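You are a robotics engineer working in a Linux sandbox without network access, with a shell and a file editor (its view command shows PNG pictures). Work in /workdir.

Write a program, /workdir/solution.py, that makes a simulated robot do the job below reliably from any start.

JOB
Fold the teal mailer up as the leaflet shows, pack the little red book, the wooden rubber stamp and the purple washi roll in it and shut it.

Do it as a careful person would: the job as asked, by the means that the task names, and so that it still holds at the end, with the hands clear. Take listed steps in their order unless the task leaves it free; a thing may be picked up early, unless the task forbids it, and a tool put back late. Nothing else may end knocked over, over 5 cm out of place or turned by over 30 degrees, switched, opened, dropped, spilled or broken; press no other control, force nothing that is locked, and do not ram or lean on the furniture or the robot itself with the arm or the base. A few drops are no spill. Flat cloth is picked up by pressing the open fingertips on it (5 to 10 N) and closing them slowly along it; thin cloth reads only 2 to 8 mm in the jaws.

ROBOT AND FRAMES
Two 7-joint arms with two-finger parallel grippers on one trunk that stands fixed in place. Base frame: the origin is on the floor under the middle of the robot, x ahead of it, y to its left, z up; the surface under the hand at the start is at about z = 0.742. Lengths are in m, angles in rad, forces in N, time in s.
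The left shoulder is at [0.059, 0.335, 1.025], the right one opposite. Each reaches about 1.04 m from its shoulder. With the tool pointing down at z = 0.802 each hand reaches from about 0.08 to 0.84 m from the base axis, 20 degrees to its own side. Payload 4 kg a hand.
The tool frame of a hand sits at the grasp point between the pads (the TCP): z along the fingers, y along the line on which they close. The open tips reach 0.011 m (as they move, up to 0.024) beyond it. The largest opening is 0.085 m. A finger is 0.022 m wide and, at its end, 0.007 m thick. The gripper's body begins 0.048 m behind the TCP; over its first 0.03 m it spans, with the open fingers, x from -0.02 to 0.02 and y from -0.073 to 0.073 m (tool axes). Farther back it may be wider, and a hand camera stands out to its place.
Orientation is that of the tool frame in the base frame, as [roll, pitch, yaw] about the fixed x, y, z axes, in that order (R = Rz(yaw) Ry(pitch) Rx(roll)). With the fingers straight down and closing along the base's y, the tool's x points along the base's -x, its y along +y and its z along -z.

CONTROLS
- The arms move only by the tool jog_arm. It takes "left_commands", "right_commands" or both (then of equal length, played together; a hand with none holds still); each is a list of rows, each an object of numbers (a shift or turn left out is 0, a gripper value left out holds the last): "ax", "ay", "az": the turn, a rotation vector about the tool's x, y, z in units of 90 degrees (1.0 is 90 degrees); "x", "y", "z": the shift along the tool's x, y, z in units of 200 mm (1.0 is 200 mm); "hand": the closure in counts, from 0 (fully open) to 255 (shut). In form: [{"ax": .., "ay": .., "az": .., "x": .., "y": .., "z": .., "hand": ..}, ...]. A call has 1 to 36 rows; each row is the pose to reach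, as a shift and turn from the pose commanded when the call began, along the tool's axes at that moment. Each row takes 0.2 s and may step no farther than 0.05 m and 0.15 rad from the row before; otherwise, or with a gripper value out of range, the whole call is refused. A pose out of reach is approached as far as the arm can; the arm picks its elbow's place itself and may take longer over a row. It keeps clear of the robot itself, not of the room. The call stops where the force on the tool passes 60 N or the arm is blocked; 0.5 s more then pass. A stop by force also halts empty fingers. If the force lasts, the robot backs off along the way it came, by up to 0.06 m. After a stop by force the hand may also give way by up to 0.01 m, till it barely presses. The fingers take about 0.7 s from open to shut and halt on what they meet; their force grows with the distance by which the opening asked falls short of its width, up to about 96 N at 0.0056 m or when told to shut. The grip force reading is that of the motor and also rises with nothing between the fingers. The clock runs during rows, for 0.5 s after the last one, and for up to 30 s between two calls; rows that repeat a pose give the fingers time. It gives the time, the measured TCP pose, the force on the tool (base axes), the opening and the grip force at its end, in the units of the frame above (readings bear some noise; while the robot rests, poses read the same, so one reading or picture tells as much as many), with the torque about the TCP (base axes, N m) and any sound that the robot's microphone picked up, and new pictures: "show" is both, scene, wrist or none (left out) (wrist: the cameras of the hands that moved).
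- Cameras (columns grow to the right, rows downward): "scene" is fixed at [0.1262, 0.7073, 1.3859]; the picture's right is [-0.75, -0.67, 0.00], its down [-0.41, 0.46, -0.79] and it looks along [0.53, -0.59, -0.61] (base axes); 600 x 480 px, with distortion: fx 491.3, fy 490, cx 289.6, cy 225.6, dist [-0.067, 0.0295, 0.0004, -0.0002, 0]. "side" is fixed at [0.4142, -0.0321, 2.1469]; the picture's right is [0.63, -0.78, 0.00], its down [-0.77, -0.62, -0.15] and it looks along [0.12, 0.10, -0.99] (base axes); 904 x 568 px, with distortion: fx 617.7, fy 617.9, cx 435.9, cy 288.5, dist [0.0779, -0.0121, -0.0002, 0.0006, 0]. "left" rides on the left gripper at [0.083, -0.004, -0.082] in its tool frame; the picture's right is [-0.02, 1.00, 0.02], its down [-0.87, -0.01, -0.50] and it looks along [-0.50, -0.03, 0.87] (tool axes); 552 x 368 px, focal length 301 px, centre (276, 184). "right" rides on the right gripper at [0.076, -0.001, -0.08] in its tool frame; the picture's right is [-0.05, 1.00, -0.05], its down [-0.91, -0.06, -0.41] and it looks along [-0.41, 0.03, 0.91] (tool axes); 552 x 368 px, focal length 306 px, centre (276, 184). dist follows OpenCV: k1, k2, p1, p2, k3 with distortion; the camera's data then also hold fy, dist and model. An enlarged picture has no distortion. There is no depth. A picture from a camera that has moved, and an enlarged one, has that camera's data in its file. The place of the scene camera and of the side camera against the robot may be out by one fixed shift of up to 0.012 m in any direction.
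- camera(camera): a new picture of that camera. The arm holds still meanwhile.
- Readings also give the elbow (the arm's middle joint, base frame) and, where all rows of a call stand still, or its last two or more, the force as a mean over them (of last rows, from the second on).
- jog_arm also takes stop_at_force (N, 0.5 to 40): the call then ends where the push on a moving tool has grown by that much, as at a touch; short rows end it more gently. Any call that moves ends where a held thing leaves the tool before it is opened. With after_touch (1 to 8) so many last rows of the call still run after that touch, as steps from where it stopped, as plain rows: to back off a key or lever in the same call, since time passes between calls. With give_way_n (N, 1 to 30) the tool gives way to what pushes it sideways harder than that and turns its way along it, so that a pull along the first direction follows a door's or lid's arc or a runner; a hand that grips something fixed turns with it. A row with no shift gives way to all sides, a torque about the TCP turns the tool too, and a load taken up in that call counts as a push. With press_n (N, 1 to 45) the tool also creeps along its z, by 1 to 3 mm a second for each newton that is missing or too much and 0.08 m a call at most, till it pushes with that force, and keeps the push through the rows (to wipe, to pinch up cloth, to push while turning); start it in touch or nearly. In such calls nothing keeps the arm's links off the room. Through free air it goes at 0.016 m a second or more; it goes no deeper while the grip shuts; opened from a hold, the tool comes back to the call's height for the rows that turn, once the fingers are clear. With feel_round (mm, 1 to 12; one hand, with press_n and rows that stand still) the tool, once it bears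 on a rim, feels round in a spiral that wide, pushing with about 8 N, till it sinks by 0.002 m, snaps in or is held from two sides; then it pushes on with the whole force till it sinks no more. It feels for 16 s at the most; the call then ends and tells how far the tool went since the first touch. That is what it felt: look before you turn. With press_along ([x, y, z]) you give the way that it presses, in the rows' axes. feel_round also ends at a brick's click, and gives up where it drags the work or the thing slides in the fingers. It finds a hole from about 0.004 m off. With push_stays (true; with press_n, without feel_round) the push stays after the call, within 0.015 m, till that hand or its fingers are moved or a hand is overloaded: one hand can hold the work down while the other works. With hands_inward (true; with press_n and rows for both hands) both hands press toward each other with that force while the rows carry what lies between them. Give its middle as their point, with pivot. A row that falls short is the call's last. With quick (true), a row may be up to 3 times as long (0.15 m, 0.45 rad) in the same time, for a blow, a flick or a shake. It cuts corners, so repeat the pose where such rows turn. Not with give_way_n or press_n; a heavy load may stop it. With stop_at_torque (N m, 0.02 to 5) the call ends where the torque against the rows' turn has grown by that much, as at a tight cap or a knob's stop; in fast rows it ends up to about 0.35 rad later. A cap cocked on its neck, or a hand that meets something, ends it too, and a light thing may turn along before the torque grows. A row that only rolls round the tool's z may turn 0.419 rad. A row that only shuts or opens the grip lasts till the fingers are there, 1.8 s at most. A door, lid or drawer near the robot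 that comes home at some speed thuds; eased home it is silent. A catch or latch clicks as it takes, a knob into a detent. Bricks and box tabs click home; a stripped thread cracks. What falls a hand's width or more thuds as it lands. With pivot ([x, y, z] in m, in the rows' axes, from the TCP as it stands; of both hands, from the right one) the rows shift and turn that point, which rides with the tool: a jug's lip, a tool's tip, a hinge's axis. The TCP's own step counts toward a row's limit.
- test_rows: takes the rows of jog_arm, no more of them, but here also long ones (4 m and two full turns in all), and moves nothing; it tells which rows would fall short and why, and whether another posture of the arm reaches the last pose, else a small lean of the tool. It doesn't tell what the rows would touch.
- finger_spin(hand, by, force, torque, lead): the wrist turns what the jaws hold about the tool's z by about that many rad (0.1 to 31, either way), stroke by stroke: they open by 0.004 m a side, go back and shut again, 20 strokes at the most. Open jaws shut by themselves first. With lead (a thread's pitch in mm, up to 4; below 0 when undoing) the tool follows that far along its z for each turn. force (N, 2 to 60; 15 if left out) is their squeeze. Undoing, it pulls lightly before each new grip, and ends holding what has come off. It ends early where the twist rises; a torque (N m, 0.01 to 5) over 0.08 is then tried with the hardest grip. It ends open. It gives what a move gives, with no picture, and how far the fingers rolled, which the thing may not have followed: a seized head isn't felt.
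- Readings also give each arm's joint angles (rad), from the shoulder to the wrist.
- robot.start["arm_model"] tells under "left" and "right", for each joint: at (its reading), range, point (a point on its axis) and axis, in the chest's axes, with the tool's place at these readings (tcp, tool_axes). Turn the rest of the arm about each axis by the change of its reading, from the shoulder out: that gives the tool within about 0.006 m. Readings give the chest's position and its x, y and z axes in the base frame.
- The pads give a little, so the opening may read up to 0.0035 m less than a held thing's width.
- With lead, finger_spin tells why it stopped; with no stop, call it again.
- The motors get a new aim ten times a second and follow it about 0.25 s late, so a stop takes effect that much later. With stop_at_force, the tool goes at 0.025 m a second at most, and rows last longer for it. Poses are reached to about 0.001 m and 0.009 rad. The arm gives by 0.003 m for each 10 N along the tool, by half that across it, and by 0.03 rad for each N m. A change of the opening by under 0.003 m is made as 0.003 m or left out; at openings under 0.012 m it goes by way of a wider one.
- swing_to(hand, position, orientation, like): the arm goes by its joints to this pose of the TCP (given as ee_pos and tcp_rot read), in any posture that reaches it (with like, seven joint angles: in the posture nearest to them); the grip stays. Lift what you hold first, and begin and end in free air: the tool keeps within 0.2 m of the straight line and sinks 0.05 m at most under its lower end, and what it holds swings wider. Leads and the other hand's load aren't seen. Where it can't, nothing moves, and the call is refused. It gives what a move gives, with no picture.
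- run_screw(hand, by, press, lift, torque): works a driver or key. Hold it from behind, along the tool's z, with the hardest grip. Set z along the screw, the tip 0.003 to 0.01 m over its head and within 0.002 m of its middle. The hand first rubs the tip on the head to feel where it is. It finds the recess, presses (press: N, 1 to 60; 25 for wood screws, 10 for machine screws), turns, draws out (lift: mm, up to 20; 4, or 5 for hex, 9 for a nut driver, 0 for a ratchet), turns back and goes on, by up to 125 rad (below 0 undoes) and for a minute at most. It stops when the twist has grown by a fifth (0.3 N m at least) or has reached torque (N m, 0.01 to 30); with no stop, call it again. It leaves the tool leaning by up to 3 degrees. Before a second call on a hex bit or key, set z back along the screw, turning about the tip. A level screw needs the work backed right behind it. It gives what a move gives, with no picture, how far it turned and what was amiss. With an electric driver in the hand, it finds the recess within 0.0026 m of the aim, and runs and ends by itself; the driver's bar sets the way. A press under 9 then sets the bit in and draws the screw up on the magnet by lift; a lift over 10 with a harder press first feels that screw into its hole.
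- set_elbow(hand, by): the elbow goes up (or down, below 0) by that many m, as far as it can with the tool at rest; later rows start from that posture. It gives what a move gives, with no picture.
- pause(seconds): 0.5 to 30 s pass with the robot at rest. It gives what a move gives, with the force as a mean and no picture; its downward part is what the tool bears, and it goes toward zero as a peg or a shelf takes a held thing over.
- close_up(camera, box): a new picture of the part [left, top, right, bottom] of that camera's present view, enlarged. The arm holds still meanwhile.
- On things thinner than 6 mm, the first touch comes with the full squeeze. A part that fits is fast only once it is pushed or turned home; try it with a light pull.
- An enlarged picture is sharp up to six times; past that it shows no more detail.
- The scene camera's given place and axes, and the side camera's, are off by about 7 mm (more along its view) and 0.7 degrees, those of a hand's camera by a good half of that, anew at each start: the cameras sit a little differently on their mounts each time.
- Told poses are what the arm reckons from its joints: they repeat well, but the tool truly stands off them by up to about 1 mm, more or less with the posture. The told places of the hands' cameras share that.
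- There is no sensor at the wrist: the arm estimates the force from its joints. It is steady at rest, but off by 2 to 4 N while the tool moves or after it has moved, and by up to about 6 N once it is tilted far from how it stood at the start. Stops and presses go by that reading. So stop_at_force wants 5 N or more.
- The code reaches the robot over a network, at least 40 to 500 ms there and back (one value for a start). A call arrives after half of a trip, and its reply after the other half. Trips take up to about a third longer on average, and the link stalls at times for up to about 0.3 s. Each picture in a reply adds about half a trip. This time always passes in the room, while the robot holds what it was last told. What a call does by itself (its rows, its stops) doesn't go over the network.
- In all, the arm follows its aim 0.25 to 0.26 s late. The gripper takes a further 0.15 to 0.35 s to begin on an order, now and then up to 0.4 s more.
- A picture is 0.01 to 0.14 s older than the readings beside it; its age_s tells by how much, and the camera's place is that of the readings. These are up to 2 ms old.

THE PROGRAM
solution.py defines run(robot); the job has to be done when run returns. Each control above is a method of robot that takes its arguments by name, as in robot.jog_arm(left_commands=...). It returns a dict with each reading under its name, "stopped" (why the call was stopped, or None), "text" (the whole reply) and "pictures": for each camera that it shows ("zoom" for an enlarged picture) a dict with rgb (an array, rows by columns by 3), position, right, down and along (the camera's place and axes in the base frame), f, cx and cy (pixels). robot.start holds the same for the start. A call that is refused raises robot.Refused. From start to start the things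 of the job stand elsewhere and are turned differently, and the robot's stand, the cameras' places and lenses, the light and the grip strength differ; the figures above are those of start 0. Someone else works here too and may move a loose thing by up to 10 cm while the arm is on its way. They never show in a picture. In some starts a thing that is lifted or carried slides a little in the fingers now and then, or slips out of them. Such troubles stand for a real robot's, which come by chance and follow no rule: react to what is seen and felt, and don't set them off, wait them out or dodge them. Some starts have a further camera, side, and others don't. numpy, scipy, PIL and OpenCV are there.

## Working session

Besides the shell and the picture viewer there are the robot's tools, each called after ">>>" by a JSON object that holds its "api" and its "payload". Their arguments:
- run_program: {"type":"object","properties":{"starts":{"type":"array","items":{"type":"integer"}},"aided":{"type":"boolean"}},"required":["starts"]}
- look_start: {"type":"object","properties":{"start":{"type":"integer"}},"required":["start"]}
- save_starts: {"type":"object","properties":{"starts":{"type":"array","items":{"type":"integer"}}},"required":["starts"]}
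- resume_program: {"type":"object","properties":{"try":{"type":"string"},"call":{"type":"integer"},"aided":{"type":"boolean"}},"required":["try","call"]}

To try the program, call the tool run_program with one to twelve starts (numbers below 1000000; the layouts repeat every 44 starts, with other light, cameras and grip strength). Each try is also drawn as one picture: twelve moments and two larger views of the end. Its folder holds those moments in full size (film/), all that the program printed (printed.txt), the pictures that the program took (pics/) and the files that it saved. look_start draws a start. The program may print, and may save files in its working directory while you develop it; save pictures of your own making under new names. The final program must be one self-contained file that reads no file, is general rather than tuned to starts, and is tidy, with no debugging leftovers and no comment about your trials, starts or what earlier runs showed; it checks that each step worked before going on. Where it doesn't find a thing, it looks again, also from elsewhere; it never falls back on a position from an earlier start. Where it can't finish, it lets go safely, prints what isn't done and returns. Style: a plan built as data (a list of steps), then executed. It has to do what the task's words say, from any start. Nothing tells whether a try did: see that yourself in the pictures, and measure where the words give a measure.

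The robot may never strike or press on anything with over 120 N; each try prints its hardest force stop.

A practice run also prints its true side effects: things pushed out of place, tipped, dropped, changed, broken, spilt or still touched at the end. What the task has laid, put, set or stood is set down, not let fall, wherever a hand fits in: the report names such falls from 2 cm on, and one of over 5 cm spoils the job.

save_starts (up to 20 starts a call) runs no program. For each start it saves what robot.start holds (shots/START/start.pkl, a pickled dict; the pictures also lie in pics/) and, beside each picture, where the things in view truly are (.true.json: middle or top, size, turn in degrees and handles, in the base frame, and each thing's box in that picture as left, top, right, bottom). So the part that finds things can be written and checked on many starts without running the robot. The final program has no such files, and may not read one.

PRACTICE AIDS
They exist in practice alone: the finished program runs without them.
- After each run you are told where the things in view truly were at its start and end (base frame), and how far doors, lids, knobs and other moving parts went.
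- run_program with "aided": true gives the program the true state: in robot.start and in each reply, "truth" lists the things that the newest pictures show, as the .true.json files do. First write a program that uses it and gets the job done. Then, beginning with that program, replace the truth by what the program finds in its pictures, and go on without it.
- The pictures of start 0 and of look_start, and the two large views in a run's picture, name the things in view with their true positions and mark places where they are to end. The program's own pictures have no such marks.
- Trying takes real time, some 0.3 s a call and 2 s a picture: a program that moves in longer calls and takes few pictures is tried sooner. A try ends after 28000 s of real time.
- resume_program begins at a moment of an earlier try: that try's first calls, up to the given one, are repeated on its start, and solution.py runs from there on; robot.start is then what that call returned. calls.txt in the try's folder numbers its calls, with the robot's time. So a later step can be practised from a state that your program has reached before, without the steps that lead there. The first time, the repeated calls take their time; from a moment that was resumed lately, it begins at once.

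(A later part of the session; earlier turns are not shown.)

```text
truly, parts that move: teal mailer right outer wall turns from 90 (shut) to 0 (open) degrees: -0 at the start, -0 to 90.4 on the way, 89.6 at the end; teal mailer right front ear turns from 90 (shut) to 0 (open) degrees: -0 at the start, -78.9 to 172 on the way, 89.5 at the end; teal mailer right wall top turns from 90 (shut) to 0 (open) degrees: 0 at the start, -0.4 to 99.1 on the way, 86.7 at the end; teal mailer front wall turns from 90 (shut) to 0 (open) degrees: 0 at the start, 0 to 161.6 on the way, 89.4 at the end; teal mailer right back ear turns from 90 (shut) to 0 (open) degrees: 0 at the start, -78.8 to 162.5 on the way, 89.5 at the end; teal mailer right inner wall turns from 90 (shut) to 0 (open) degrees: 0 at the start, 0 to 109.3 on the way, 92.7 at the end; teal mailer back wall turns from 90 (shut) to 0 (open) degrees: -0 at the start, -0 to 163.3 on the way, 90.8 at the end; teal mailer right lid wing turns from 90 (shut) to 0 (open) degrees: 0 at the start, 0 to 159.8 on the way, 93.6 at the end
The mailer is folded, packed and shut.

start 2049: the program ran to its end; ended at 744 s after 390 calls; force stops 1, the hardest at 60 N; side effects: none; picture: runs/079_start2049/film.png
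truly, at the start (base frame, m): teal mailer middle [0.446, 0.297, 0.744], turned -77.0 degrees; little red book middle [0.575, -0.17, 0.757], turned -45.0 degrees; teal mailer inside top [0.45, 0.297, 0.746], turned -77.0 degrees; wooden rubber stamp middle [0.504, -0.123, 0.757], turned 11.0 degrees; purple washi roll middle [0.427, -0.131, 0.757], turned -33.0 degrees; teal mailer back wall middle [0.539, 0.318, 0.744], turned to -0.0 degrees (shut 90.0, open 0.0); teal mailer left back ear middle [0.511, 0.436, 0.744], turned to 0.0 degrees (shut 90.0, open 0.0); teal mailer left outer wall middle [0.416, 0.428, 0.744], turned to -0.0 degrees (shut 90.0, open 0.0); teal mailer lid middle [0.631, 0.338, 0.744], turned to -0.0 degrees (shut 90.0, open 0.0); teal mailer left lid wing middle [0.605, 0.45, 0.744], turned to 0.0 degrees (shut 90.0, open 0.0); teal mailer left wall top middle [0.407, 0.467, 0.744], turned to 0.0 degrees (shut 90.0, open 0.0); order board middle [0.502, -0.149, 0.75], turned -96.0 degrees; teal mailer right back ear middle [0.564, 0.199, 0.744], turned to 0.0 degrees (shut 90.0, open 0.0); teal mailer left inner wall middle [0.399, 0.505, 0.744], turned to 0.0 degrees (shut 90.0, open 0.0); teal mailer front wall middle [0.353, 0.276, 0.744], turned to 0.0 degrees (shut 90.0, open 0.0); teal mailer left front ear middle [0.327, 0.394, 0.744], turned to -0.0 degrees (shut 90.0, open 0.0)
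truly, at the end (base frame, m): teal mailer middle [0.495, 0.199, 0.744], turned -90.0 degrees; little red book middle [0.5, 0.249, 0.754], turned -2.0 degrees; teal mailer inside top [0.499, 0.199, 0.746], turned -90.0 degrees; wooden rubber stamp middle [0.47, 0.172, 0.754], turned 90.0 degrees; purple washi roll middle [0.522, 0.169, 0.754], turned -3.0 degrees; teal mailer left wall top middle [0.495, 0.295, 0.818], turned to 87.1 degrees (shut 90.0, open 0.0); teal mailer right wall top middle [0.495, 0.104, 0.818], turned to 85.6 degrees (shut 90.0, open 0.0); teal mailer left lid wing middle [0.496, 0.285, 0.788], turned to 92.7 degrees (shut 90.0, open 0.0); teal mailer lid middle [0.495, 0.199, 0.815], turned to 91.5 degrees (shut 90.0, open 0.0); teal mailer right back ear middle [0.527, 0.104, 0.779], turned to 89.5 degrees (shut 90.0, open 0.0); teal mailer left front ear middle [0.462, 0.294, 0.78], turned to 89.5 degrees (shut 90.0, open 0.0); teal mailer left inner wall middle [0.495, 0.291, 0.782], turned to 92.3 degrees (shut 90.0, open 0.0); teal mailer left outer wall middle [0.495, 0.298, 0.781], turned to 89.6 degrees (shut 90.0, open 0.0); teal mailer right outer wall middle [0.495, 0.101, 0.781], turned to 89.6 degrees (shut 90.0, open 0.0); teal mailer right lid wing middle [0.496, 0.113, 0.788], turned to 91.2 degrees (shut 90.0, open 0.0); teal mailer right inner wall middle [0.495, 0.108, 0.782], turned to 93.8 degrees (shut 90.0, open 0.0)
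truly, parts that move: teal mailer back wall turns from 90 (shut) to 0 (open) degrees: -0 at the start, -0 to 163.1 on the way, 90.8 at the end; teal mailer left back ear turns from 90 (shut) to 0 (open) degrees: 0 at the start, -78.8 to 164.9 on the way, 89.5 at the end; teal mailer left outer wall turns from 90 (shut) to 0 (open) degrees: -0 at the start, -0 to 90.3 on the way, 89.6 at the end; teal mailer lid turns from 90 (shut) to 0 (open) degrees: -0 at the start, -26.3 to 91.5 on the way, 91.5 at the end; teal mailer left lid wing turns from 90 (shut) to 0 (open) degrees: 0 at the start, 0 to 159.1 on the way, 92.7 at the end; teal mailer left wall top turns from 90 (shut) to 0 (open) degrees: 0 at the start, 0 to 98.2 on the way, 87.1 at the end; teal mailer right back ear turns from 90 (shut) to 0 (open) degrees: 0 at the start, -78.8 to 163 on the way, 89.5 at the end; teal mailer left inner wall turns from 90 (shut) to 0 (open) degrees: 0 at the start, 0 to 109 on the way, 92.3 at the end
The mailer is folded, packed and shut.

start 2050: the program ran to its end; ended at 683 s after 389 calls; force stops 0; side effects: none; picture: runs/079_start2050/film.png
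truly, at the start (base frame, m): teal mailer middle [0.413, 0.16, 0.743], turned -127.0 degrees; little red book middle [0.472, -0.267, 0.755], turned -158.0 degrees; teal mailer inside top [0.416, 0.158, 0.745], turned -127.0 degrees; wooden rubber stamp middle [0.38, -0.25, 0.756], turned 30.0 degrees; purple washi roll middle [0.322, -0.217, 0.756], turned 159.0 degrees; teal mailer left back ear middle [0.561, 0.201, 0.743], turned to 0.0 degrees (shut 90.0, open 0.0); teal mailer left outer wall middle [0.494, 0.268, 0.743], turned to -0.0 degrees (shut 90.0, open 0.0); teal mailer left wall top middle [0.518, 0.3, 0.743], turned to 0.0 degrees (shut 90.0, open 0.0); order board middle [0.402, -0.245, 0.749], turned -97.0 degrees; teal mailer back wall middle [0.489, 0.103, 0.743], turned to -0.0 degrees (shut 90.0, open 0.0); teal mailer left inner wall middle [0.541, 0.331, 0.743], turned to 0.0 degrees (shut 90.0, open 0.0); teal mailer left lid wing middle [0.633, 0.138, 0.743], turned to 0.0 degrees (shut 90.0, open 0.0); teal mailer left front ear middle [0.41, 0.314, 0.743], turned to -0.0 degrees (shut 90.0, open 0.0); teal mailer lid middle [0.564, 0.046, 0.743], turned to -0.0 degrees (shut 90.0, open 0.0); teal mailer front wall middle [0.337, 0.217, 0.743], turned to 0.0 degrees (shut 90.0, open 0.0); folded red t-shirt middle [0.544, -0.445, 0.771]
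truly, at the end (base frame, m): teal mailer middle [0.496, 0.197, 0.743], turned -90.0 degrees; little red book middle [0.503, 0.248, 0.752], turned -3.0 degrees; teal mailer inside top [0.5, 0.197, 0.745], turned -90.0 degrees; wooden rubber stamp middle [0.473, 0.169, 0.753], turned 90.0 degrees; purple washi roll middle [0.524, 0.166, 0.753], turned -170.0 degrees; teal mailer left wall top middle [0.496, 0.292, 0.816], turned to 86.9 degrees (shut 90.0, open 0.0); teal mailer right wall top middle [0.496, 0.101, 0.816], turned to 87.5 degrees (shut 90.0, open 0.0); teal mailer left lid wing middle [0.498, 0.283, 0.787], turned to 92.0 degrees (shut 90.0, open 0.0); teal mailer lid middle [0.496, 0.197, 0.814], turned to 91.5 degrees (shut 90.0, open 0.0); teal mailer right back ear middle [0.528, 0.102, 0.778], turned to 89.5 degrees (shut 90.0, open 0.0); teal mailer left front ear middle [0.463, 0.292, 0.779], turned to 89.5 degrees (shut 90.0, open 0.0); teal mailer left inner wall middle [0.496, 0.288, 0.781], turned to 92.5 degrees (shut 90.0, open 0.0); teal mailer left outer wall middle [0.496, 0.295, 0.78], turned to 89.6 degrees (shut 90.0, open 0.0); teal mailer right outer wall middle [0.496, 0.098, 0.78], turned to 89.6 degrees (shut 90.0, open 0.0); teal mailer right lid wing middle [0.498, 0.111, 0.787], turned to 93.7 degrees (shut 90.0, open 0.0); teal mailer right inner wall middle [0.496, 0.105, 0.78], turned to 92.0 degrees (shut 90.0, open 0.0)
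truly, parts that move: teal mailer left back ear turns from 90 (shut) to 0 (open) degrees: 0 at the start, -78.8 to 163.2 on the way, 89.5 at the end; teal mailer left outer wall turns from 90 (shut) to 0 (open) degrees: -0 at the start, -0 to 90.3 on the way, 89.6 at the end; teal mailer left wall top turns from 90 (shut) to 0 (open) degrees: 0 at the start, 0 to 99.1 on the way, 86.9 at the end; teal mailer back wall turns from 90 (shut) to 0 (open) degrees: -0 at the start, -0 to 163.1 on the way, 90.8 at the end; teal mailer left inner wall turns from 90 (shut) to 0 (open) degrees: 0 at the start, 0 to 109.9 on the way, 92.5 at the end; teal mailer left lid wing turns from 90 (shut) to 0 (open) degrees: 0 at the start, 0 to 157.6 on the way, 92 at the end; teal mailer left front ear turns from 90 (shut) to 0 (open) degrees: -0 at the start, -78.9 to 172 on the way, 89.5 at the end; teal mailer lid turns from 90 (shut) to 0 (open) degrees: -0 at the start, -30.6 to 91.5 on the way, 91.5 at the end
The mailer is folded, packed and shut.

start 2051: the program ran to its end; ended at 681 s after 389 calls; force stops 0; side effects: none; picture: runs/079_start2051/film.png
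truly, at the start (base frame, m): teal mailer middle [0.339, 0.202, 0.742], turned -77.0 degrees; little red book middle [0.598, -0.184, 0.754], turned -82.0 degrees; teal mailer inside top [0.343, 0.203, 0.743], turned -77.0 degrees; wooden rubber stamp middle [0.486, -0.208, 0.755], turned -157.0 degrees; purple washi roll middle [0.396, -0.204, 0.755], turned -24.0 degrees; teal mailer lid middle [0.523, 0.244, 0.742], turned to -0.0 degrees (shut 90.0, open 0.0); teal mailer tuck flap middle [0.611, 0.264, 0.742], turned to -0.0 degrees (shut 90.0, open 0.0); teal mailer left lid wing middle [0.498, 0.355, 0.742], turned to 0.0 degrees (shut 90.0, open 0.0); teal mailer back wall middle [0.432, 0.223, 0.742], turned to -0.0 degrees (shut 90.0, open 0.0); order board middle [0.498, -0.189, 0.747], turned -82.0 degrees; teal mailer left back ear middle [0.404, 0.341, 0.742], turned to 0.0 degrees (shut 90.0, open 0.0); teal mailer right lid wing middle [0.548, 0.132, 0.742], turned to 0.0 degrees (shut 90.0, open 0.0); teal mailer right back ear middle [0.457, 0.104, 0.742], turned to 0.0 degrees (shut 90.0, open 0.0); teal mailer left outer wall middle [0.309, 0.333, 0.742], turned to -0.0 degrees (shut 90.0, open 0.0); mailer leaflet middle [0.882, 0.299, 0.873], turned -93.0 degrees; teal mailer left wall top middle [0.3, 0.372, 0.742], turned to 0.0 degrees (shut 90.0, open 0.0)
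truly, at the end (base frame, m): teal mailer middle [0.504, 0.199, 0.742], turned -90.0 degrees; little red book middle [0.506, 0.247, 0.751], turned 178.0 degrees; teal mailer inside top [0.508, 0.199, 0.743], turned -90.0 degrees; wooden rubber stamp middle [0.478, 0.172, 0.752], turned -90.0 degrees; purple washi roll middle [0.529, 0.169, 0.752], turned 7.0 degrees; teal mailer left wall top middle [0.504, 0.294, 0.815], turned to 89.2 degrees (shut 90.0, open 0.0); teal mailer right wall top middle [0.503, 0.104, 0.815], turned to 86.1 degrees (shut 90.0, open 0.0); teal mailer left lid wing middle [0.506, 0.285, 0.785], turned to 92.7 degrees (shut 90.0, open 0.0); teal mailer lid middle [0.504, 0.199, 0.812], turned to 91.5 degrees (shut 90.0, open 0.0); teal mailer left front ear middle [0.471, 0.294, 0.777], turned to 89.5 degrees (shut 90.0, open 0.0); teal mailer right back ear middle [0.535, 0.104, 0.777], turned to 89.5 degrees (shut 90.0, open 0.0); teal mailer left inner wall middle [0.504, 0.29, 0.779], turned to 90.2 degrees (shut 90.0, open 0.0); teal mailer left outer wall middle [0.504, 0.297, 0.779], turned to 89.6 degrees (shut 90.0, open 0.0); teal mailer right outer wall middle [0.503, 0.1, 0.779], turned to 89.6 degrees (shut 90.0, open 0.0); teal mailer right lid wing middle [0.505, 0.113, 0.785], turned to 93.1 degrees (shut 90.0, open 0.0); teal mailer left back ear middle [0.536, 0.294, 0.777], turned to 89.5 degrees (shut 90.0, open 0.0)
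truly, parts that move: teal mailer lid turns from 90 (shut) to 0 (open) degrees: -0 at the start, -26.4 to 91.5 on the way, 91.5 at the end; teal mailer tuck flap turns from 90 (shut) to 0 (open) degrees: -0 at the start, -0.1 to 118.4 on the way, 88.1 at the end; teal mailer left lid wing turns from 90 (shut) to 0 (open) degrees: 0 at the start, 0 to 158.7 on the way, 92.7 at the end; teal mailer back wall turns from 90 (shut) to 0 (open) degrees: -0 at the start, -0 to 163.1 on the way, 90.8 at the end; teal mailer left back ear turns from 90 (shut) to 0 (open) degrees: 0 at the start, -78.8 to 164.8 on the way, 89.5 at the end; teal mailer right lid wing turns from 90 (shut) to 0 (open) degrees: 0 at the start, 0 to 159.4 on the way, 93.1 at the end; teal mailer right back ear turns from 90 (shut) to 0 (open) degrees: 0 at the start, -78.8 to 161.9 on the way, 89.5 at the end; teal mailer left outer wall turns from 90 (shut) to 0 (open) degrees: -0 at the start, -0 to 90.4 on the way, 89.6 at the end
The mailer is folded, packed and shut.

start 2052: the program ran to its end; ended at 765 s after 389 calls; force stops 0; side effects: none; picture: runs/079_start2052/film.png
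truly, at the start (base frame, m): teal mailer middle [0.508, 0.346, 0.751], turned -78.0 degrees; little red book middle [0.57, -0.074, 0.763], turned 138.0 degrees; teal mailer inside top [0.512, 0.347, 0.752], turned -78.0 degrees; wooden rubber stamp middle [0.479, -0.096, 0.764], turned 123.0 degrees; purple washi roll middle [0.395, -0.086, 0.764], turned -5.0 degrees; order board middle [0.485, -0.075, 0.757], turned -89.0 degrees; teal mailer front wall middle [0.415, 0.327, 0.751], turned to 0.0 degrees (shut 90.0, open 0.0); teal mailer back wall middle [0.602, 0.366, 0.751], turned to -0.0 degrees (shut 90.0, open 0.0); teal mailer right front ear middle [0.441, 0.208, 0.751], turned to -0.0 degrees (shut 90.0, open 0.0); teal mailer right outer wall middle [0.536, 0.214, 0.751], turned to -0.0 degrees (shut 90.0, open 0.0); teal mailer left front ear middle [0.391, 0.446, 0.751], turned to -0.0 degrees (shut 90.0, open 0.0); teal mailer left outer wall middle [0.48, 0.478, 0.751], turned to -0.0 degrees (shut 90.0, open 0.0); teal mailer right back ear middle [0.625, 0.247, 0.751], turned to 0.0 degrees (shut 90.0, open 0.0); teal mailer right wall top middle [0.544, 0.175, 0.751], turned to 0.0 degrees (shut 90.0, open 0.0); teal mailer left back ear middle [0.575, 0.485, 0.751], turned to 0.0 degrees (shut 90.0, open 0.0); teal mailer left wall top middle [0.472, 0.517, 0.751], turned to 0.0 degrees (shut 90.0, open 0.0)
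truly, at the end (base frame, m): teal mailer middle [0.501, 0.212, 0.751], turned -90.0 degrees; little red book middle [0.501, 0.256, 0.76], turned 180.0 degrees; teal mailer inside top [0.505, 0.212, 0.752], turned -90.0 degrees; wooden rubber stamp middle [0.47, 0.184, 0.761], turned -90.0 degrees; purple washi roll middle [0.524, 0.181, 0.76], turned 25.0 degrees; teal mailer left wall top middle [0.501, 0.307, 0.824], turned to 87.0 degrees (shut 90.0, open 0.0); teal mailer right wall top middle [0.5, 0.117, 0.824], turned to 86.6 degrees (shut 90.0, open 0.0); teal mailer left lid wing middle [0.503, 0.296, 0.795], turned to 96.8 degrees (shut 90.0, open 0.0); teal mailer lid middle [0.501, 0.212, 0.822], turned to 91.5 degrees (shut 90.0, open 0.0); teal mailer left front ear middle [0.468, 0.307, 0.786], turned to 89.5 degrees (shut 90.0, open 0.0); teal mailer right back ear middle [0.532, 0.117, 0.786], turned to 89.5 degrees (shut 90.0, open 0.0); teal mailer left inner wall middle [0.501, 0.304, 0.788], turned to 92.5 degrees (shut 90.0, open 0.0); teal mailer left outer wall middle [0.501, 0.311, 0.788], turned to 89.6 degrees (shut 90.0, open 0.0); teal mailer right outer wall middle [0.5, 0.114, 0.788], turned to 89.6 degrees (shut 90.0, open 0.0); teal mailer right lid wing middle [0.502, 0.127, 0.794], turned to 93.0 degrees (shut 90.0, open 0.0); teal mailer left back ear middle [0.533, 0.307, 0.786], turned to 89.5 degrees (shut 90.0, open 0.0)
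truly, parts that move: teal mailer front wall turns from 90 (shut) to 0 (open) degrees: 0 at the start, 0 to 161.4 on the way, 89.4 at the end; teal mailer back wall turns from 90 (shut) to 0 (open) degrees: -0 at the start, -0 to 163.1 on the way, 90.8 at the end; teal mailer right front ear turns from 90 (shut) to 0 (open) degrees: -0 at the start, -78.6 to 171.6 on the way, 89.5 at the end; teal mailer right outer wall turns from 90 (shut) to 0 (open) degrees: -0 at the start, -0 to 90.4 on the way, 89.6 at the end; teal mailer left front ear turns from 90 (shut) to 0 (open) degrees: -0 at the start, -78.6 to 171.9 on the way, 89.5 at the end; teal mailer left outer wall turns from 90 (shut) to 0 (open) degrees: -0 at the start, -0 to 90.4 on the way, 89.6 at the end; teal mailer right back ear turns from 90 (shut) to 0 (open) degrees: 0 at the start, -78.8 to 162.2 on the way, 89.5 at the end; teal mailer right wall top turns from 90 (shut) to 0 (open) degrees: 0 at the start, -0.3 to 98.1 on the way, 86.6 at the end
The mailer is folded, packed and shut.

start 2053: the program ran to its end; ended at 679 s after 385 calls; force stops 0; side effects: none; picture: runs/079_start2053/film.png
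truly, at the start (base frame, m): teal mailer middle [0.485, 0.314, 0.74], turned -82.0 degrees; little red book middle [0.62, -0.065, 0.752], turned 26.0 degrees; teal mailer inside top [0.489, 0.314, 0.741], turned -82.0 degrees; wooden rubber stamp middle [0.546, -0.1, 0.753], turned -51.0 degrees; purple washi roll middle [0.472, -0.06, 0.752], turned 144.0 degrees; order board middle [0.541, -0.074, 0.746], turned -84.0 degrees; teal mailer back wall middle [0.58, 0.327, 0.74], turned to -0.0 degrees (shut 90.0, open 0.0); teal mailer left back ear middle [0.561, 0.447, 0.74], turned to 0.0 degrees (shut 90.0, open 0.0); teal mailer right back ear middle [0.596, 0.207, 0.74], turned to 0.0 degrees (shut 90.0, open 0.0); teal mailer lid middle [0.673, 0.341, 0.74], turned to -0.0 degrees (shut 90.0, open 0.0); teal mailer left outer wall middle [0.466, 0.447, 0.74], turned to -0.0 degrees (shut 90.0, open 0.0); teal mailer front wall middle [0.391, 0.3, 0.74], turned to 0.0 degrees (shut 90.0, open 0.0); teal mailer right outer wall middle [0.505, 0.18, 0.74], turned to -0.0 degrees (shut 90.0, open 0.0); teal mailer left lid wing middle [0.657, 0.454, 0.74], turned to 0.0 degrees (shut 90.0, open 0.0); teal mailer left wall top middle [0.461, 0.487, 0.74], turned to 0.0 degrees (shut 90.0, open 0.0); teal mailer right lid wing middle [0.689, 0.227, 0.74], turned to 0.0 degrees (shut 90.0, open 0.0)
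truly, at the end (base frame, m): teal mailer middle [0.486, 0.22, 0.74], turned -90.0 degrees; little red book middle [0.487, 0.264, 0.749], turned 179.0 degrees; teal mailer inside top [0.49, 0.22, 0.741], turned -90.0 degrees; wooden rubber stamp middle [0.457, 0.191, 0.75], turned 90.0 degrees; purple washi roll middle [0.513, 0.189, 0.749], turned 174.0 degrees; teal mailer left wall top middle [0.486, 0.315, 0.813], turned to 87.4 degrees (shut 90.0, open 0.0); teal mailer right wall top middle [0.486, 0.125, 0.813], turned to 87.8 degrees (shut 90.0, open 0.0); teal mailer left lid wing middle [0.487, 0.306, 0.783], turned to 91.8 degrees (shut 90.0, open 0.0); teal mailer lid middle [0.487, 0.22, 0.811], turned to 91.5 degrees (shut 90.0, open 0.0); teal mailer left front ear middle [0.453, 0.315, 0.775], turned to 89.5 degrees (shut 90.0, open 0.0); teal mailer right back ear middle [0.518, 0.125, 0.775], turned to 89.5 degrees (shut 90.0, open 0.0); teal mailer left inner wall middle [0.486, 0.311, 0.777], turned to 92.0 degrees (shut 90.0, open 0.0); teal mailer left outer wall middle [0.486, 0.318, 0.777], turned to 89.6 degrees (shut 90.0, open 0.0); teal mailer right outer wall middle [0.486, 0.121, 0.777], turned to 89.6 degrees (shut 90.0, open 0.0); teal mailer right lid wing middle [0.488, 0.134, 0.783], turned to 92.7 degrees (shut 90.0, open 0.0); teal mailer right inner wall middle [0.486, 0.128, 0.777], turned to 91.7 degrees (shut 90.0, open 0.0)
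truly, parts that move: teal mailer back wall turns from 90 (shut) to 0 (open) degrees: -0 at the start, -0 to 163 on the way, 90.8 at the end; teal mailer left back ear turns from 90 (shut) to 0 (open) degrees: 0 at the start, -78.8 to 165.4 on the way, 89.5 at the end; teal mailer right back ear turns from 90 (shut) to 0 (open) degrees: 0 at the start, -78.8 to 164.1 on the way, 89.5 at the end; teal mailer lid turns from 90 (shut) to 0 (open) degrees: -0 at the start, -26.2 to 91.5 on the way, 91.5 at the end; teal mailer left outer wall turns from 90 (shut) to 0 (open) degrees: -0 at the start, -0 to 90.4 on the way, 89.6 at the end; teal mailer front wall turns from 90 (shut) to 0 (open) degrees: 0 at the start, 0 to 161.4 on the way, 89.4 at the end; teal mailer right outer wall turns from 90 (shut) to 0 (open) degrees: -0 at the start, -0 to 90.4 on the way, 89.6 at the end; teal mailer left lid wing turns from 90 (shut) to 0 (open) degrees: 0 at the start, -0.5 to 157.2 on the way, 91.8 at the end
The mailer is folded, packed and shut.

start 2054: the program ran to its end; ended at 678 s after 371 calls; force stops 0; side effects: none; picture: runs/079_start2054/film.png
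truly, at the start (base frame, m): teal mailer middle [0.397, 0.23, 0.745], turned -97.0 degrees; little red book middle [0.55, -0.203, 0.757], turned -171.0 degrees; teal mailer inside top [0.401, 0.229, 0.746], turned -97.0 degrees; wooden rubber stamp middle [0.405, -0.202, 0.758], turned -96.0 degrees; purple washi roll middle [0.476, -0.214, 0.757], turned -24.0 degrees; order board middle [0.474, -0.206, 0.75], turned -82.0 degrees; teal mailer back wall middle [0.492, 0.218, 0.745], turned to -0.0 degrees (shut 90.0, open 0.0); teal mailer lid middle [0.585, 0.207, 0.745], turned to -0.0 degrees (shut 90.0, open 0.0); teal mailer right back ear middle [0.476, 0.098, 0.745], turned to 0.0 degrees (shut 90.0, open 0.0); teal mailer right lid wing middle [0.571, 0.094, 0.745], turned to 0.0 degrees (shut 90.0, open 0.0); teal mailer right outer wall middle [0.381, 0.095, 0.745], turned to -0.0 degrees (shut 90.0, open 0.0); teal mailer tuck flap middle [0.674, 0.197, 0.745], turned to -0.0 degrees (shut 90.0, open 0.0); teal mailer left back ear middle [0.504, 0.339, 0.745], turned to 0.0 degrees (shut 90.0, open 0.0); teal mailer left lid wing middle [0.598, 0.321, 0.745], turned to 0.0 degrees (shut 90.0, open 0.0); teal mailer right wall top middle [0.376, 0.056, 0.745], turned to 0.0 degrees (shut 90.0, open 0.0); folded red t-shirt middle [0.67, -0.414, 0.773]
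truly, at the end (base frame, m): teal mailer middle [0.491, 0.2, 0.745], turned -90.0 degrees; little red book middle [0.496, 0.251, 0.754], turned -3.0 degrees; teal mailer inside top [0.495, 0.2, 0.746], turned -90.0 degrees; wooden rubber stamp middle [0.466, 0.173, 0.755], turned -91.0 degrees; purple washi roll middle [0.52, 0.17, 0.754], turned 6.0 degrees; teal mailer left wall top middle [0.492, 0.295, 0.818], turned to 86.7 degrees (shut 90.0, open 0.0); teal mailer right wall top middle [0.491, 0.105, 0.818], turned to 89.8 degrees (shut 90.0, open 0.0); teal mailer left lid wing middle [0.493, 0.285, 0.788], turned to 93.9 degrees (shut 90.0, open 0.0); teal mailer right back ear middle [0.523, 0.105, 0.78], turned to 89.5 degrees (shut 90.0, open 0.0); teal mailer lid middle [0.492, 0.2, 0.815], turned to 91.5 degrees (shut 90.0, open 0.0); teal mailer left front ear middle [0.459, 0.295, 0.78], turned to 89.5 degrees (shut 90.0, open 0.0); teal mailer left inner wall middle [0.492, 0.292, 0.782], turned to 92.7 degrees (shut 90.0, open 0.0); teal mailer left outer wall middle [0.492, 0.299, 0.782], turned to 89.6 degrees (shut 90.0, open 0.0); teal mailer right outer wall middle [0.491, 0.102, 0.782], turned to 89.6 degrees (shut 90.0, open 0.0); teal mailer right lid wing middle [0.493, 0.115, 0.788], turned to 93.7 degrees (shut 90.0, open 0.0); teal mailer right inner wall middle [0.491, 0.109, 0.782], turned to 89.6 degrees (shut 90.0, open 0.0)
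truly, parts that move: teal mailer back wall turns from 90 (shut) to 0 (open) degrees: -0 at the start, -0 to 163.2 on the way, 90.8 at the end; teal mailer lid turns from 90 (shut) to 0 (open) degrees: -0 at the start, -26.6 to 91.5 on the way, 91.5 at the end; teal mailer right back ear turns from 90 (shut) to 0 (open) degrees: 0 at the start, -78.8 to 158.7 on the way, 89.5 at the end; teal mailer right lid wing turns from 90 (shut) to 0 (open) degrees: 0 at the start, 0 to 160.5 on the way, 93.7 at the end; teal mailer right outer wall turns from 90 (shut) to 0 (open) degrees: -0 at the start, -0 to 90.4 on the way, 89.6 at the end; teal mailer tuck flap turns from 90 (shut) to 0 (open) degrees: -0 at the start, -0.4 to 118.6 on the way, 88.2 at the end; teal mailer left back ear turns from 90 (shut) to 0 (open) degrees: 0 at the start, -78.8 to 166.2 on the way, 89.5 at the end; teal mailer left lid wing turns from 90 (shut) to 0 (open) degrees: 0 at the start, -0.1 to 160.8 on the way, 93.9 at the end
The mailer is folded, packed and shut.

start 2055: the program ran to its end; ended at 788 s after 387 calls; force stops 0; side effects: none; picture: runs/079_start2055/film.png
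truly, at the start (base frame, m): teal mailer middle [0.409, 0.224, 0.746], turned -84.0 degrees; little red book middle [0.599, -0.098, 0.759], turned 100.0 degrees; teal mailer inside top [0.413, 0.225, 0.747], turned -84.0 degrees; wooden rubber stamp middle [0.537, -0.132, 0.759], turned 103.0 degrees; purple washi roll middle [0.455, -0.096, 0.759], turned -22.0 degrees; order board middle [0.532, -0.109, 0.752], turned -86.0 degrees; teal mailer back wall middle [0.504, 0.234, 0.746], turned to -0.0 degrees (shut 90.0, open 0.0); teal mailer lid middle [0.597, 0.244, 0.746], turned to -0.0 degrees (shut 90.0, open 0.0); teal mailer left back ear middle [0.49, 0.355, 0.746], turned to 0.0 degrees (shut 90.0, open 0.0); teal mailer right back ear middle [0.515, 0.113, 0.746], turned to 0.0 degrees (shut 90.0, open 0.0); teal mailer right inner wall middle [0.431, 0.011, 0.746], turned to 0.0 degrees (shut 90.0, open 0.0); teal mailer left lid wing middle [0.585, 0.358, 0.746], turned to 0.0 degrees (shut 90.0, open 0.0); teal mailer left outer wall middle [0.395, 0.359, 0.746], turned to -0.0 degrees (shut 90.0, open 0.0); teal mailer right lid wing middle [0.609, 0.13, 0.746], turned to 0.0 degrees (shut 90.0, open 0.0); teal mailer right outer wall middle [0.423, 0.09, 0.746], turned to -0.0 degrees (shut 90.0, open 0.0); folded red t-shirt middle [0.728, -0.294, 0.774]
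truly, at the end (base frame, m): teal mailer middle [0.502, 0.2, 0.746], turned -89.0 degrees; little red book middle [0.507, 0.247, 0.755], turned -1.0 degrees; teal mailer inside top [0.506, 0.2, 0.747], turned -89.0 degrees; wooden rubber stamp middle [0.478, 0.171, 0.756], turned 90.0 degrees; purple washi roll middle [0.529, 0.169, 0.755], turned 9.0 degrees; teal mailer left wall top middle [0.501, 0.295, 0.819], turned to 87.2 degrees (shut 90.0, open 0.0); teal mailer right wall top middle [0.503, 0.104, 0.819], turned to 86.5 degrees (shut 90.0, open 0.0); teal mailer left lid wing middle [0.503, 0.286, 0.789], turned to 91.6 degrees (shut 90.0, open 0.0); teal mailer lid middle [0.502, 0.2, 0.816], turned to 91.5 degrees (shut 90.0, open 0.0); teal mailer right back ear middle [0.535, 0.105, 0.781], turned to 89.5 degrees (shut 90.0, open 0.0); teal mailer left front ear middle [0.468, 0.294, 0.781], turned to 89.5 degrees (shut 90.0, open 0.0); teal mailer left inner wall middle [0.501, 0.291, 0.783], turned to 92.3 degrees (shut 90.0, open 0.0); teal mailer left outer wall middle [0.501, 0.298, 0.783], turned to 89.6 degrees (shut 90.0, open 0.0); teal mailer right outer wall middle [0.503, 0.101, 0.783], turned to 89.6 degrees (shut 90.0, open 0.0); teal mailer right lid wing middle [0.504, 0.115, 0.789], turned to 94.0 degrees (shut 90.0, open 0.0); teal mailer right inner wall middle [0.503, 0.108, 0.783], turned to 93.0 degrees (shut 90.0, open 0.0)
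truly, parts that move: teal mailer back wall turns from 90 (shut) to 0 (open) degrees: -0 at the start, -0 to 163.1 on the way, 90.8 at the end; teal mailer lid turns from 90 (shut) to 0 (open) degrees: -0 at the start, -26.3 to 91.5 on the way, 91.5 at the end; teal mailer left back ear turns from 90 (shut) to 0 (open) degrees: 0 at the start, -78.8 to 164.3 on the way, 89.5 at the end; teal mailer right back ear turns from 90 (shut) to 0 (open) degrees: 0 at the start, -78.8 to 162.2 on the way, 89.5 at the end; teal mailer right inner wall turns from 90 (shut) to 0 (open) degrees: 0 at the start, 0 to 109.5 on the way, 93 at the end; teal mailer left lid wing turns from 90 (shut) to 0 (open) degrees: 0 at the start, 0 to 156.7 on the way, 91.6 at the end; teal mailer left outer wall turns from 90 (shut) to 0 (open) degrees: -0 at the start, -0 to 90.3 on the way, 89.6 at the end; teal mailer right lid wing turns from 90 (shut) to 0 (open) degrees: 0 at the start, 0 to 160.4 on the way, 94 at the end
The mailer is folded, packed and shut.
```

```bash
cd /workdir && ls src && wc -l src/*.py && tail -32 runs/079_start2047/calls.txt | cut -c1-260; echo ------; grep -n -i "stop\|60" runs/079_start2049/calls.txt | grep -i "force" | grep -v stop_at | cut -c1-260 | head -20
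```

```text
a_core.py
b_see.py
c_things.py
d_fold.py
e_pack.py
f_shut.py
z_plan.py
  332 src/a_core.py
  347 src/b_see.py
  115 src/c_things.py
  447 src/d_fold.py
  201 src/e_pack.py
  167 src/f_shut.py
  167 src/z_plan.py
 1776 total
75 137.8 s close_up
76 137.9 s camera
77 138.1 s camera
78 140.2 s jog_arm
79 148.7 s jog_arm
80 150.1 s jog_arm
81 151.5 s jog_arm
82 152.5 s jog_arm
83 153.3 s jog_arm
84 153.4 s close_up
85 153.6 s camera
86 153.8 s camera
87 159.3 s jog_arm
88 162.3 s jog_arm
89 164.3 s jog_arm
90 166.3 s jog_arm
91 168.4 s jog_arm
92 170.4 s jog_arm
93 172.2 s jog_arm
94 174.0 s jog_arm
95 175.8 s jog_arm
96 177.6 s jog_arm
97 183.4 s jog_arm
98 188.7 s jog_arm
99 189.5 s jog_arm
100 191.7 s jog_arm
101 192.9 s jog_arm
102 193.7 s jog_arm
103 194.9 s jog_arm
104 196.7 s jog_arm
105 198.1 s jog_arm
106 203.6 s jog_arm
------
```

View /workdir/runs/079_start2047/film.png

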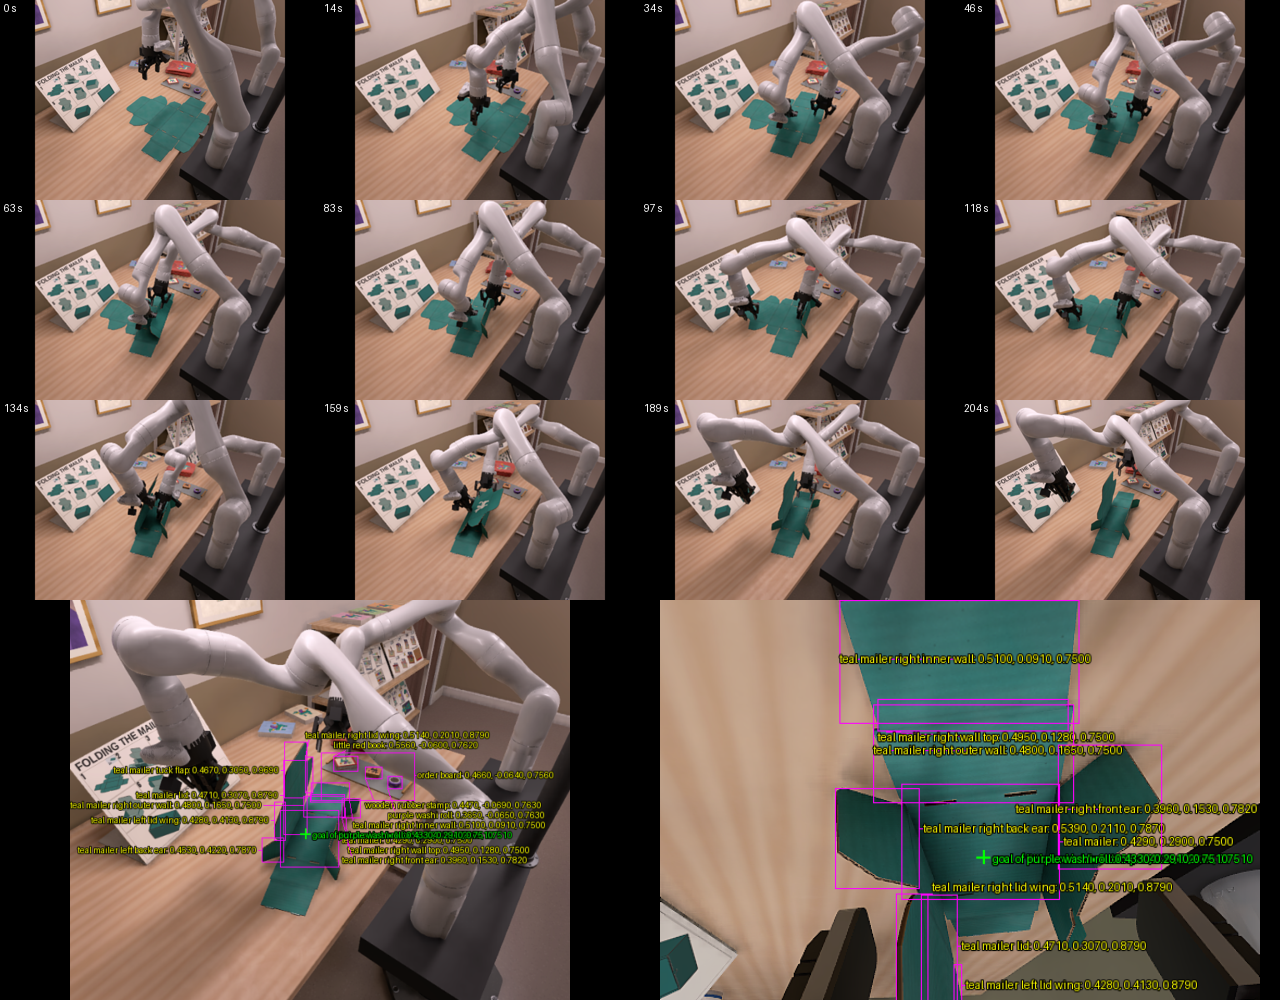

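```bash
cd /workdir && cat src/a_core.py
```

```text
"""Fold a roll-end mailer, pack three things in it and shut it.

Lengths are in mm and angles in degrees, except where the robot is spoken to. The work is laid out in
the mailer's frame: origin on the table under the middle of its floor, x to the lid, y to the left, z up.
"""
import re
from collections import namedtuple
from contextlib import suppress

import cv2
import numpy as np
from scipy.optimize import minimize
from scipy.spatial.transform import Rotation

X, Y, Z = np.eye(3)
SIDE = {"left": 1, "right": -1}
OTHER = {"left": "right", "right": "left"}


class Failed(Exception):
    """A step did not do what it should."""


class Missed(Failed):
    """A wall did not come up with the finger. The step can be begun again."""


def sin(angle):
    return np.sin(np.radians(angle))


def cos(angle):
    return np.cos(np.radians(angle))


def bearing(vector):
    return np.degrees(np.arctan2(vector[1], vector[0]))


def wrap(angle, period=360):
    return (angle + period / 2) % period - period / 2


def turn(axis, angle=1.0):
    """The rotation about an axis by its length times the angle."""
    return Rotation.from_rotvec(np.radians(np.asarray(axis, float) * angle)).as_matrix()


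def spread(first, last, step):
    """Even steps from first to last, both included."""
    return np.linspace(first, last, int(np.ceil(abs(last - first) / step)) + 1)


# ---------------------------------------------------------------- the mailer

CARD = 3.0
Panel = namedtuple("Panel", "parent hinge out outline")


def cut_blank():
    """The panels as they lie flat: parent, a point of the crease, the way out from it, the outline."""
    def panel(parent, hinge, out, outline, flip=(1, 1)):
        return Panel(parent, np.append(np.multiply(hinge, flip), CARD / 2),
                     np.append(np.multiply(out, flip), 0.0), np.multiply(outline, flip).astype(float))

    def mirrored(half, flip):
        return half + [tuple(np.multiply(corner, flip)) for corner in reversed(half)]

    ear = [(63, 95), (131, 95), (128, 126), (114.5, 149.5), (66.5, 149.5), (63, 146)]
    inner = [(56.3, 177.9), (53.2, 249.5), (43, 249.5), (41, 252.5), (23, 252.5), (21, 249.5)]
    wing = [(135, 87), (137, 100), (143, 113), (152, 125), (165, 138), (182, 151), (218, 151), (240, 87)]
    front = [(-59, 95), (-132, 95), (-132, 12), (-123.5, 8.5), (-120, 2)]
    flap = [(246.7, 83), (293, 83), (303, 80), (310, 73), (313, 63)]
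    panels = {
        "floor": panel(None, (0, 0), (1, 0), mirrored([(-59, 98.2), (59, 98.2)], (1, -1))),
        "front": panel("floor", (-59, 0), (-1, 0), mirrored(front, (1, -1))),
        "back": panel("floor", (59, 0), (1, 0), mirrored([(59, 95), (132, 95)], (1, -1))),
        "lid": panel("back", (132, 0), (1, 0), mirrored([(132, 87), (246.7, 87)], (1, -1))),
        "flap": panel("lid", (246.7, 0), (1, 0), mirrored(flap, (1, -1))),
    }
    for side, s in SIDE.items():
        panels[side + " front ear"] = panel("front", (59, 95), (0, 1), ear, (-1, s))
        panels[side + " back ear"] = panel("back", (59, 95), (0, 1), ear, (1, s))
        panels[side + " outer"] = panel("floor", (0, 98.2), (0, 1), mirrored([(60.5, 98.2), (60.5, 171.3)], (-1, 1)), (1, s))
        panels[side + " top"] = panel(side + " outer", (0, 171.3), (0, 1), mirrored([(56.3, 171.3), (56.3, 177.9)], (-1, 1)), (1, s))
        panels[side + " inner"] = panel(side + " top", (0, 177.9), (0, 1), mirrored(inner, (-1, 1)), (1, s))
        panels[side + " wing"] = panel("lid", (132, 87), (0, 1), wing, (1, s))
    return panels


PANELS = cut_blank()


class Mailer:
    """What is known of the mailer: where it is and how far each crease is bent."""

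    def __init__(self, origin=(0, 0, 0), yaw=0.0):
        self.origin = np.array(origin, float)
        self.yaw = yaw
        self.bend = dict.fromkeys(PANELS, 0.0)

    @property
    def axes(self):
        return turn(Z, self.yaw)

    def to_base(self, points):
        return np.asarray(points, float) @ self.axes.T + self.origin

    def from_base(self, points):
        return (np.asarray(points, float) - self.origin) @ self.axes

    def placements(self):
        """For each panel, the rotation and shift that take it from lying flat to where it is now."""
        placed = {}
        for name, panel in PANELS.items():
            rotation, shift = placed.get(panel.parent, (np.eye(3), np.zeros(3)))
            bent = rotation @ turn(np.cross(panel.out, Z), self.bend[name])
            placed[name] = bent, shift + (rotation - bent) @ panel.hinge
        return placed

    def bent(self, **bends):
        """The mailer as it would be with these creases bent otherwise."""
        other = Mailer(self.origin, self.yaw)
        other.bend = {**self.bend, **bends}
        return other

    def spot(self, name, point):
        """Where a point of a panel, given as on the flat blank, is now."""
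        rotation, shift = self.placements()[name]
        return rotation @ point + shift

    def crease(self, name, at=None):
        """A panel's crease as it stands now, abreast of the point of the flat blank that is given."""
        panel = PANELS[name]
        rotation, shift = self.placements()[panel.parent]
        point = panel.hinge if at is None else np.append(at, CARD / 2)
        point = point - panel.out * ((point - panel.hinge) @ panel.out)
        return Crease(rotation @ point + shift, rotation @ panel.out, rotation @ Z)


class Crease(namedtuple("Crease", "point out up")):
    """A point on a crease, the way its panel runs when unbent, and the way it bends from there."""

    def along(self, angle):
        return self.out * cos(angle) + self.up * sin(angle)

    def ahead(self, angle):
        return self.along(angle + 90)

    def back_face(self, angle, radius):
        return self.point + radius * self.along(angle) - CARD / 2 * self.ahead(angle)

    def carry(self, point, angle):
        """Where a point gets to that turns about the crease by this angle."""
        return self.point + turn(np.cross(self.out, self.up), angle) @ (point - self.point)


# ---------------------------------------------------------------- the hands

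SHOULDER = {hand: (59, 335 * s, 1025) for hand, s in SIDE.items()}
ARM, FOLDED_ARM, WRIST, OPEN = 705.0, 250.0, 310.0, 85.0
TIP, BACKING, HALF_FINGER = 7.0, 12.0, 11.0
Pose = namedtuple("Pose", "tcp rotation width")
SHORT = re.compile(r"as far as the arm can: row (\d+).*?short by ([\d.]+) m and ([\d.]+) rad")


def stance(camera, lean=(0, 0)):
    """A hand pointing down with its camera at this bearing, then leaning so far toward x and y."""
    return turn([-lean[1], lean[0], 0]) @ turn(Z, camera) @ np.diag([1.0, -1.0, -1.0])


def stance_angles(hand, rotation):
    """The camera's bearing, within the wrist's range, and the lean of a hand."""
    up = -rotation[:, 2]
    lean = up[:2] / max(np.hypot(*up[:2]), 1e-9) * np.degrees(np.arccos(np.clip(up[2], -1, 1)))
    camera = bearing(turn([lean[1], -lean[0], 0]) @ rotation[:, 0])
    middle = -45 * SIDE[hand]
    return np.array([middle + wrap(camera - middle), *lean])


def tip_reach(width):
    """How far the fingertips stand beyond the TCP at this opening."""
    return 11 + 57 * (np.sqrt(1 - (max(width, 0) / 114 - 0.0976) ** 2) - 0.7617)


def tips_at(point, rotation, width=0.0):
    """The pose that puts the middle between the fingertips at the point."""
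    return Pose(np.asarray(point, float) - rotation[:, 2] * tip_reach(width), rotation, width)


def tips_of(pose):
    return pose.tcp + pose.rotation[:, 2] * tip_reach(pose.width)


def finger_stands_out(rotation, back, direction):
    """How far a fingertip, whose back faces the given way, stands out in a direction from the end of its pad."""
    x, _, z = rotation.T @ direction
    y = back @ direction
    return max(HALF_FINGER * abs(x) + TIP * max(y, 0), 7 * abs(x) + BACKING * y - 9 * z)


class Hands:
    """Moves the hands through poses that are given in the mailer's frame."""

    def __init__(self, robot, mailer):
        self.robot, self.mailer = robot, mailer
        self.reading = robot.start
        self.aim = {hand: self.read_pose(hand) for hand in SIDE}
        self.clicks = 0

    def read_pose(self, hand):
        return Pose(np.array(self.reading[hand + "_ee_pos"]) * 1000,
                    Rotation.from_euler("xyz", self.reading[hand + "_tcp_rot"]).as_matrix(),
                    self.reading[hand + "_gripper_width"] * 1000)

    def heard(self, reply):
        self.clicks += reply["text"].count("click")
        return reply

    def take_aim_from_reading(self, hand):
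        self.aim[hand] = self.read_pose(hand)._replace(width=self.aim[hand].width)

    def swing(self, hand, pose, like):
        goal = Pose(self.mailer.to_base(pose.tcp), self.mailer.axes @ pose.rotation, self.aim[hand].width)
        self.reading = self.robot.swing_to(hand=hand, position=(goal.tcp / 1000).tolist(), like=list(like),
                                           orientation=Rotation.from_matrix(goal.rotation).as_euler("xyz").tolist())
        self.aim[hand] = goal

    def in_mailer_frame(self, pose):
        return Pose(self.mailer.from_base(pose.tcp), self.mailer.axes.T @ pose.rotation, pose.width)

    def asked(self, hand):
        return self.in_mailer_frame(self.aim[hand])

    def tips(self, hand):
        return tips_of(self.in_mailer_frame(self.read_pose(hand)))

    def held_off(self, hand):
        """How far the fingertips are from where they were sent."""
        return self.tips(hand) - tips_of(self.asked(hand))

    def width(self, hand):
        return self.read_pose(hand).width

    def force(self, hand):
        return np.array(self.reading[hand + "_wrist_force"]) @ self.mailer.axes

    def shifted(self, hand, by=(0, 0, 0), width=None):
        pose = self.asked(hand)
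        return Pose(pose.tcp + by, pose.rotation, pose.width if width is None else width)

    def shoulder_to_wrist(self, hand, pose):
        return pose.tcp - WRIST * pose.rotation[:, 2] - self.mailer.from_base(SHOULDER[hand])

    def within_reach(self, hand, pose):
        """The pose, drawn level toward the shoulder as far as the arm's length calls for."""
        wrist = self.shoulder_to_wrist(hand, pose)
        level = np.hypot(*wrist[:2])
        return pose._replace(tcp=pose.tcp - (wrist - wrist[2] * Z) * max(0, 1 - np.sqrt(ARM ** 2 - wrist[2] ** 2) / level))

    def go(self, hand, *poses, **options):
        return self.go_together({hand: poses}, **options)

    def go_freely(self, paths):
        """A move that ends in free air, where it shows if the robot has shifted its aim on some earlier touch."""
        self.go_together(paths)
        for hand in paths:
            if np.linalg.norm(self.read_pose(hand).tcp - self.aim[hand].tcp) > 2.0:
                try:
                    self.swing(hand, self.asked(hand), self.reading[hand + "_joint angles"])
                except self.robot.Refused:
                    self.take_aim_from_reading(hand)

    def go_together(self, paths, step=40.0, rest=0, **options):
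        """Follow a list of poses with each hand. Tells whether they got to the end without a touch or a loss."""
        rows, undisturbed = self.cut_into_rows(paths, step), True
        rows += rows[-1:] * rest
        while rows:
            chunk = rows[:36]
            commands = {hand + "_commands": [self.row(hand, poses[hand]) for poses in chunk] for hand in paths}
            self.reading = self.heard(self.robot.jog_arm(**commands, **options))
            self.aim.update(chunk[-1])
            stopped, short = self.reading["stopped"] or "", SHORT.search(self.reading["text"])
            if not stopped and not short:
                rows = rows[36:]
                continue
            aims = dict(self.aim)
            for hand in SIDE:
                if hand in paths or stopped and np.linalg.norm(self.force(hand)) < 10:
                    self.take_aim_from_reading(hand)
            if "left the tool" in stopped:
                row = re.search(r"row (\d+)", stopped)
                rows, undisturbed = rows[(int(row[1]) if row else len(chunk)) - 1:], False
            elif stopped and "stop_at_force" in options:
                return False
            elif stopped or float(short[2]) > 0.008 or float(short[3]) > 0.12:
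                raise Failed("a move fell short: " + (stopped or "out of reach"))
            else:
                rows = rows[int(short[1]):]
            paths = {hand: [self.in_mailer_frame(poses.get(hand, aims[hand])) for poses in rows] for hand in (SIDE if stopped else paths)}
            rows = self.cut_into_rows(paths, 40)
        return undisturbed

    def cut_into_rows(self, paths, step):
        rows, now = [], {hand: self.aim[hand] for hand in paths}
        for index in range(max(map(len, paths.values()))):
            legs, count = {}, 1
            for hand, poses in paths.items():
                pose = poses[min(index, len(poses) - 1)]
                goal = Pose(self.mailer.to_base(pose.tcp), self.mailer.axes @ pose.rotation, pose.width)
                start, end = (np.array([*p.tcp, *stance_angles(hand, p.rotation), p.width]) for p in (now[hand], goal))
                change = end - start
                count = max(count, np.linalg.norm(change[:3]) / step, np.linalg.norm(change[3:6]) / 8.0)
                legs[hand], now[hand] = (start, change), goal
            count = int(np.ceil(count - 1e-6))
            while True:
                cut = [{hand: Pose(v[:3], stance(v[3], v[4:6]), v[6]) for hand, (start, change) in legs.items()
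                        for v in [start + change * k / count]} for k in range(count + 1)]
                if all(np.trace(a[hand].rotation.T @ b[hand].rotation) > 1 + 2 * np.cos(0.146)
                       for a, b in zip(cut, cut[1:]) for hand in legs):
                    break
                count += 1
            rows += cut[1:]
        return rows

    def row(self, hand, pose):
        aim = self.aim[hand]
        shift = aim.rotation.T @ (pose.tcp - aim.tcp) / 200
        twist = Rotation.from_matrix(aim.rotation.T @ pose.rotation).as_rotvec() / (np.pi / 2)
        closure = np.clip(255 * (1 - pose.width / OPEN), 0, 255)
        return dict(zip(("x", "y", "z", "ax", "ay", "az", "hand"), map(float, (*shift, *twist, closure))))
```

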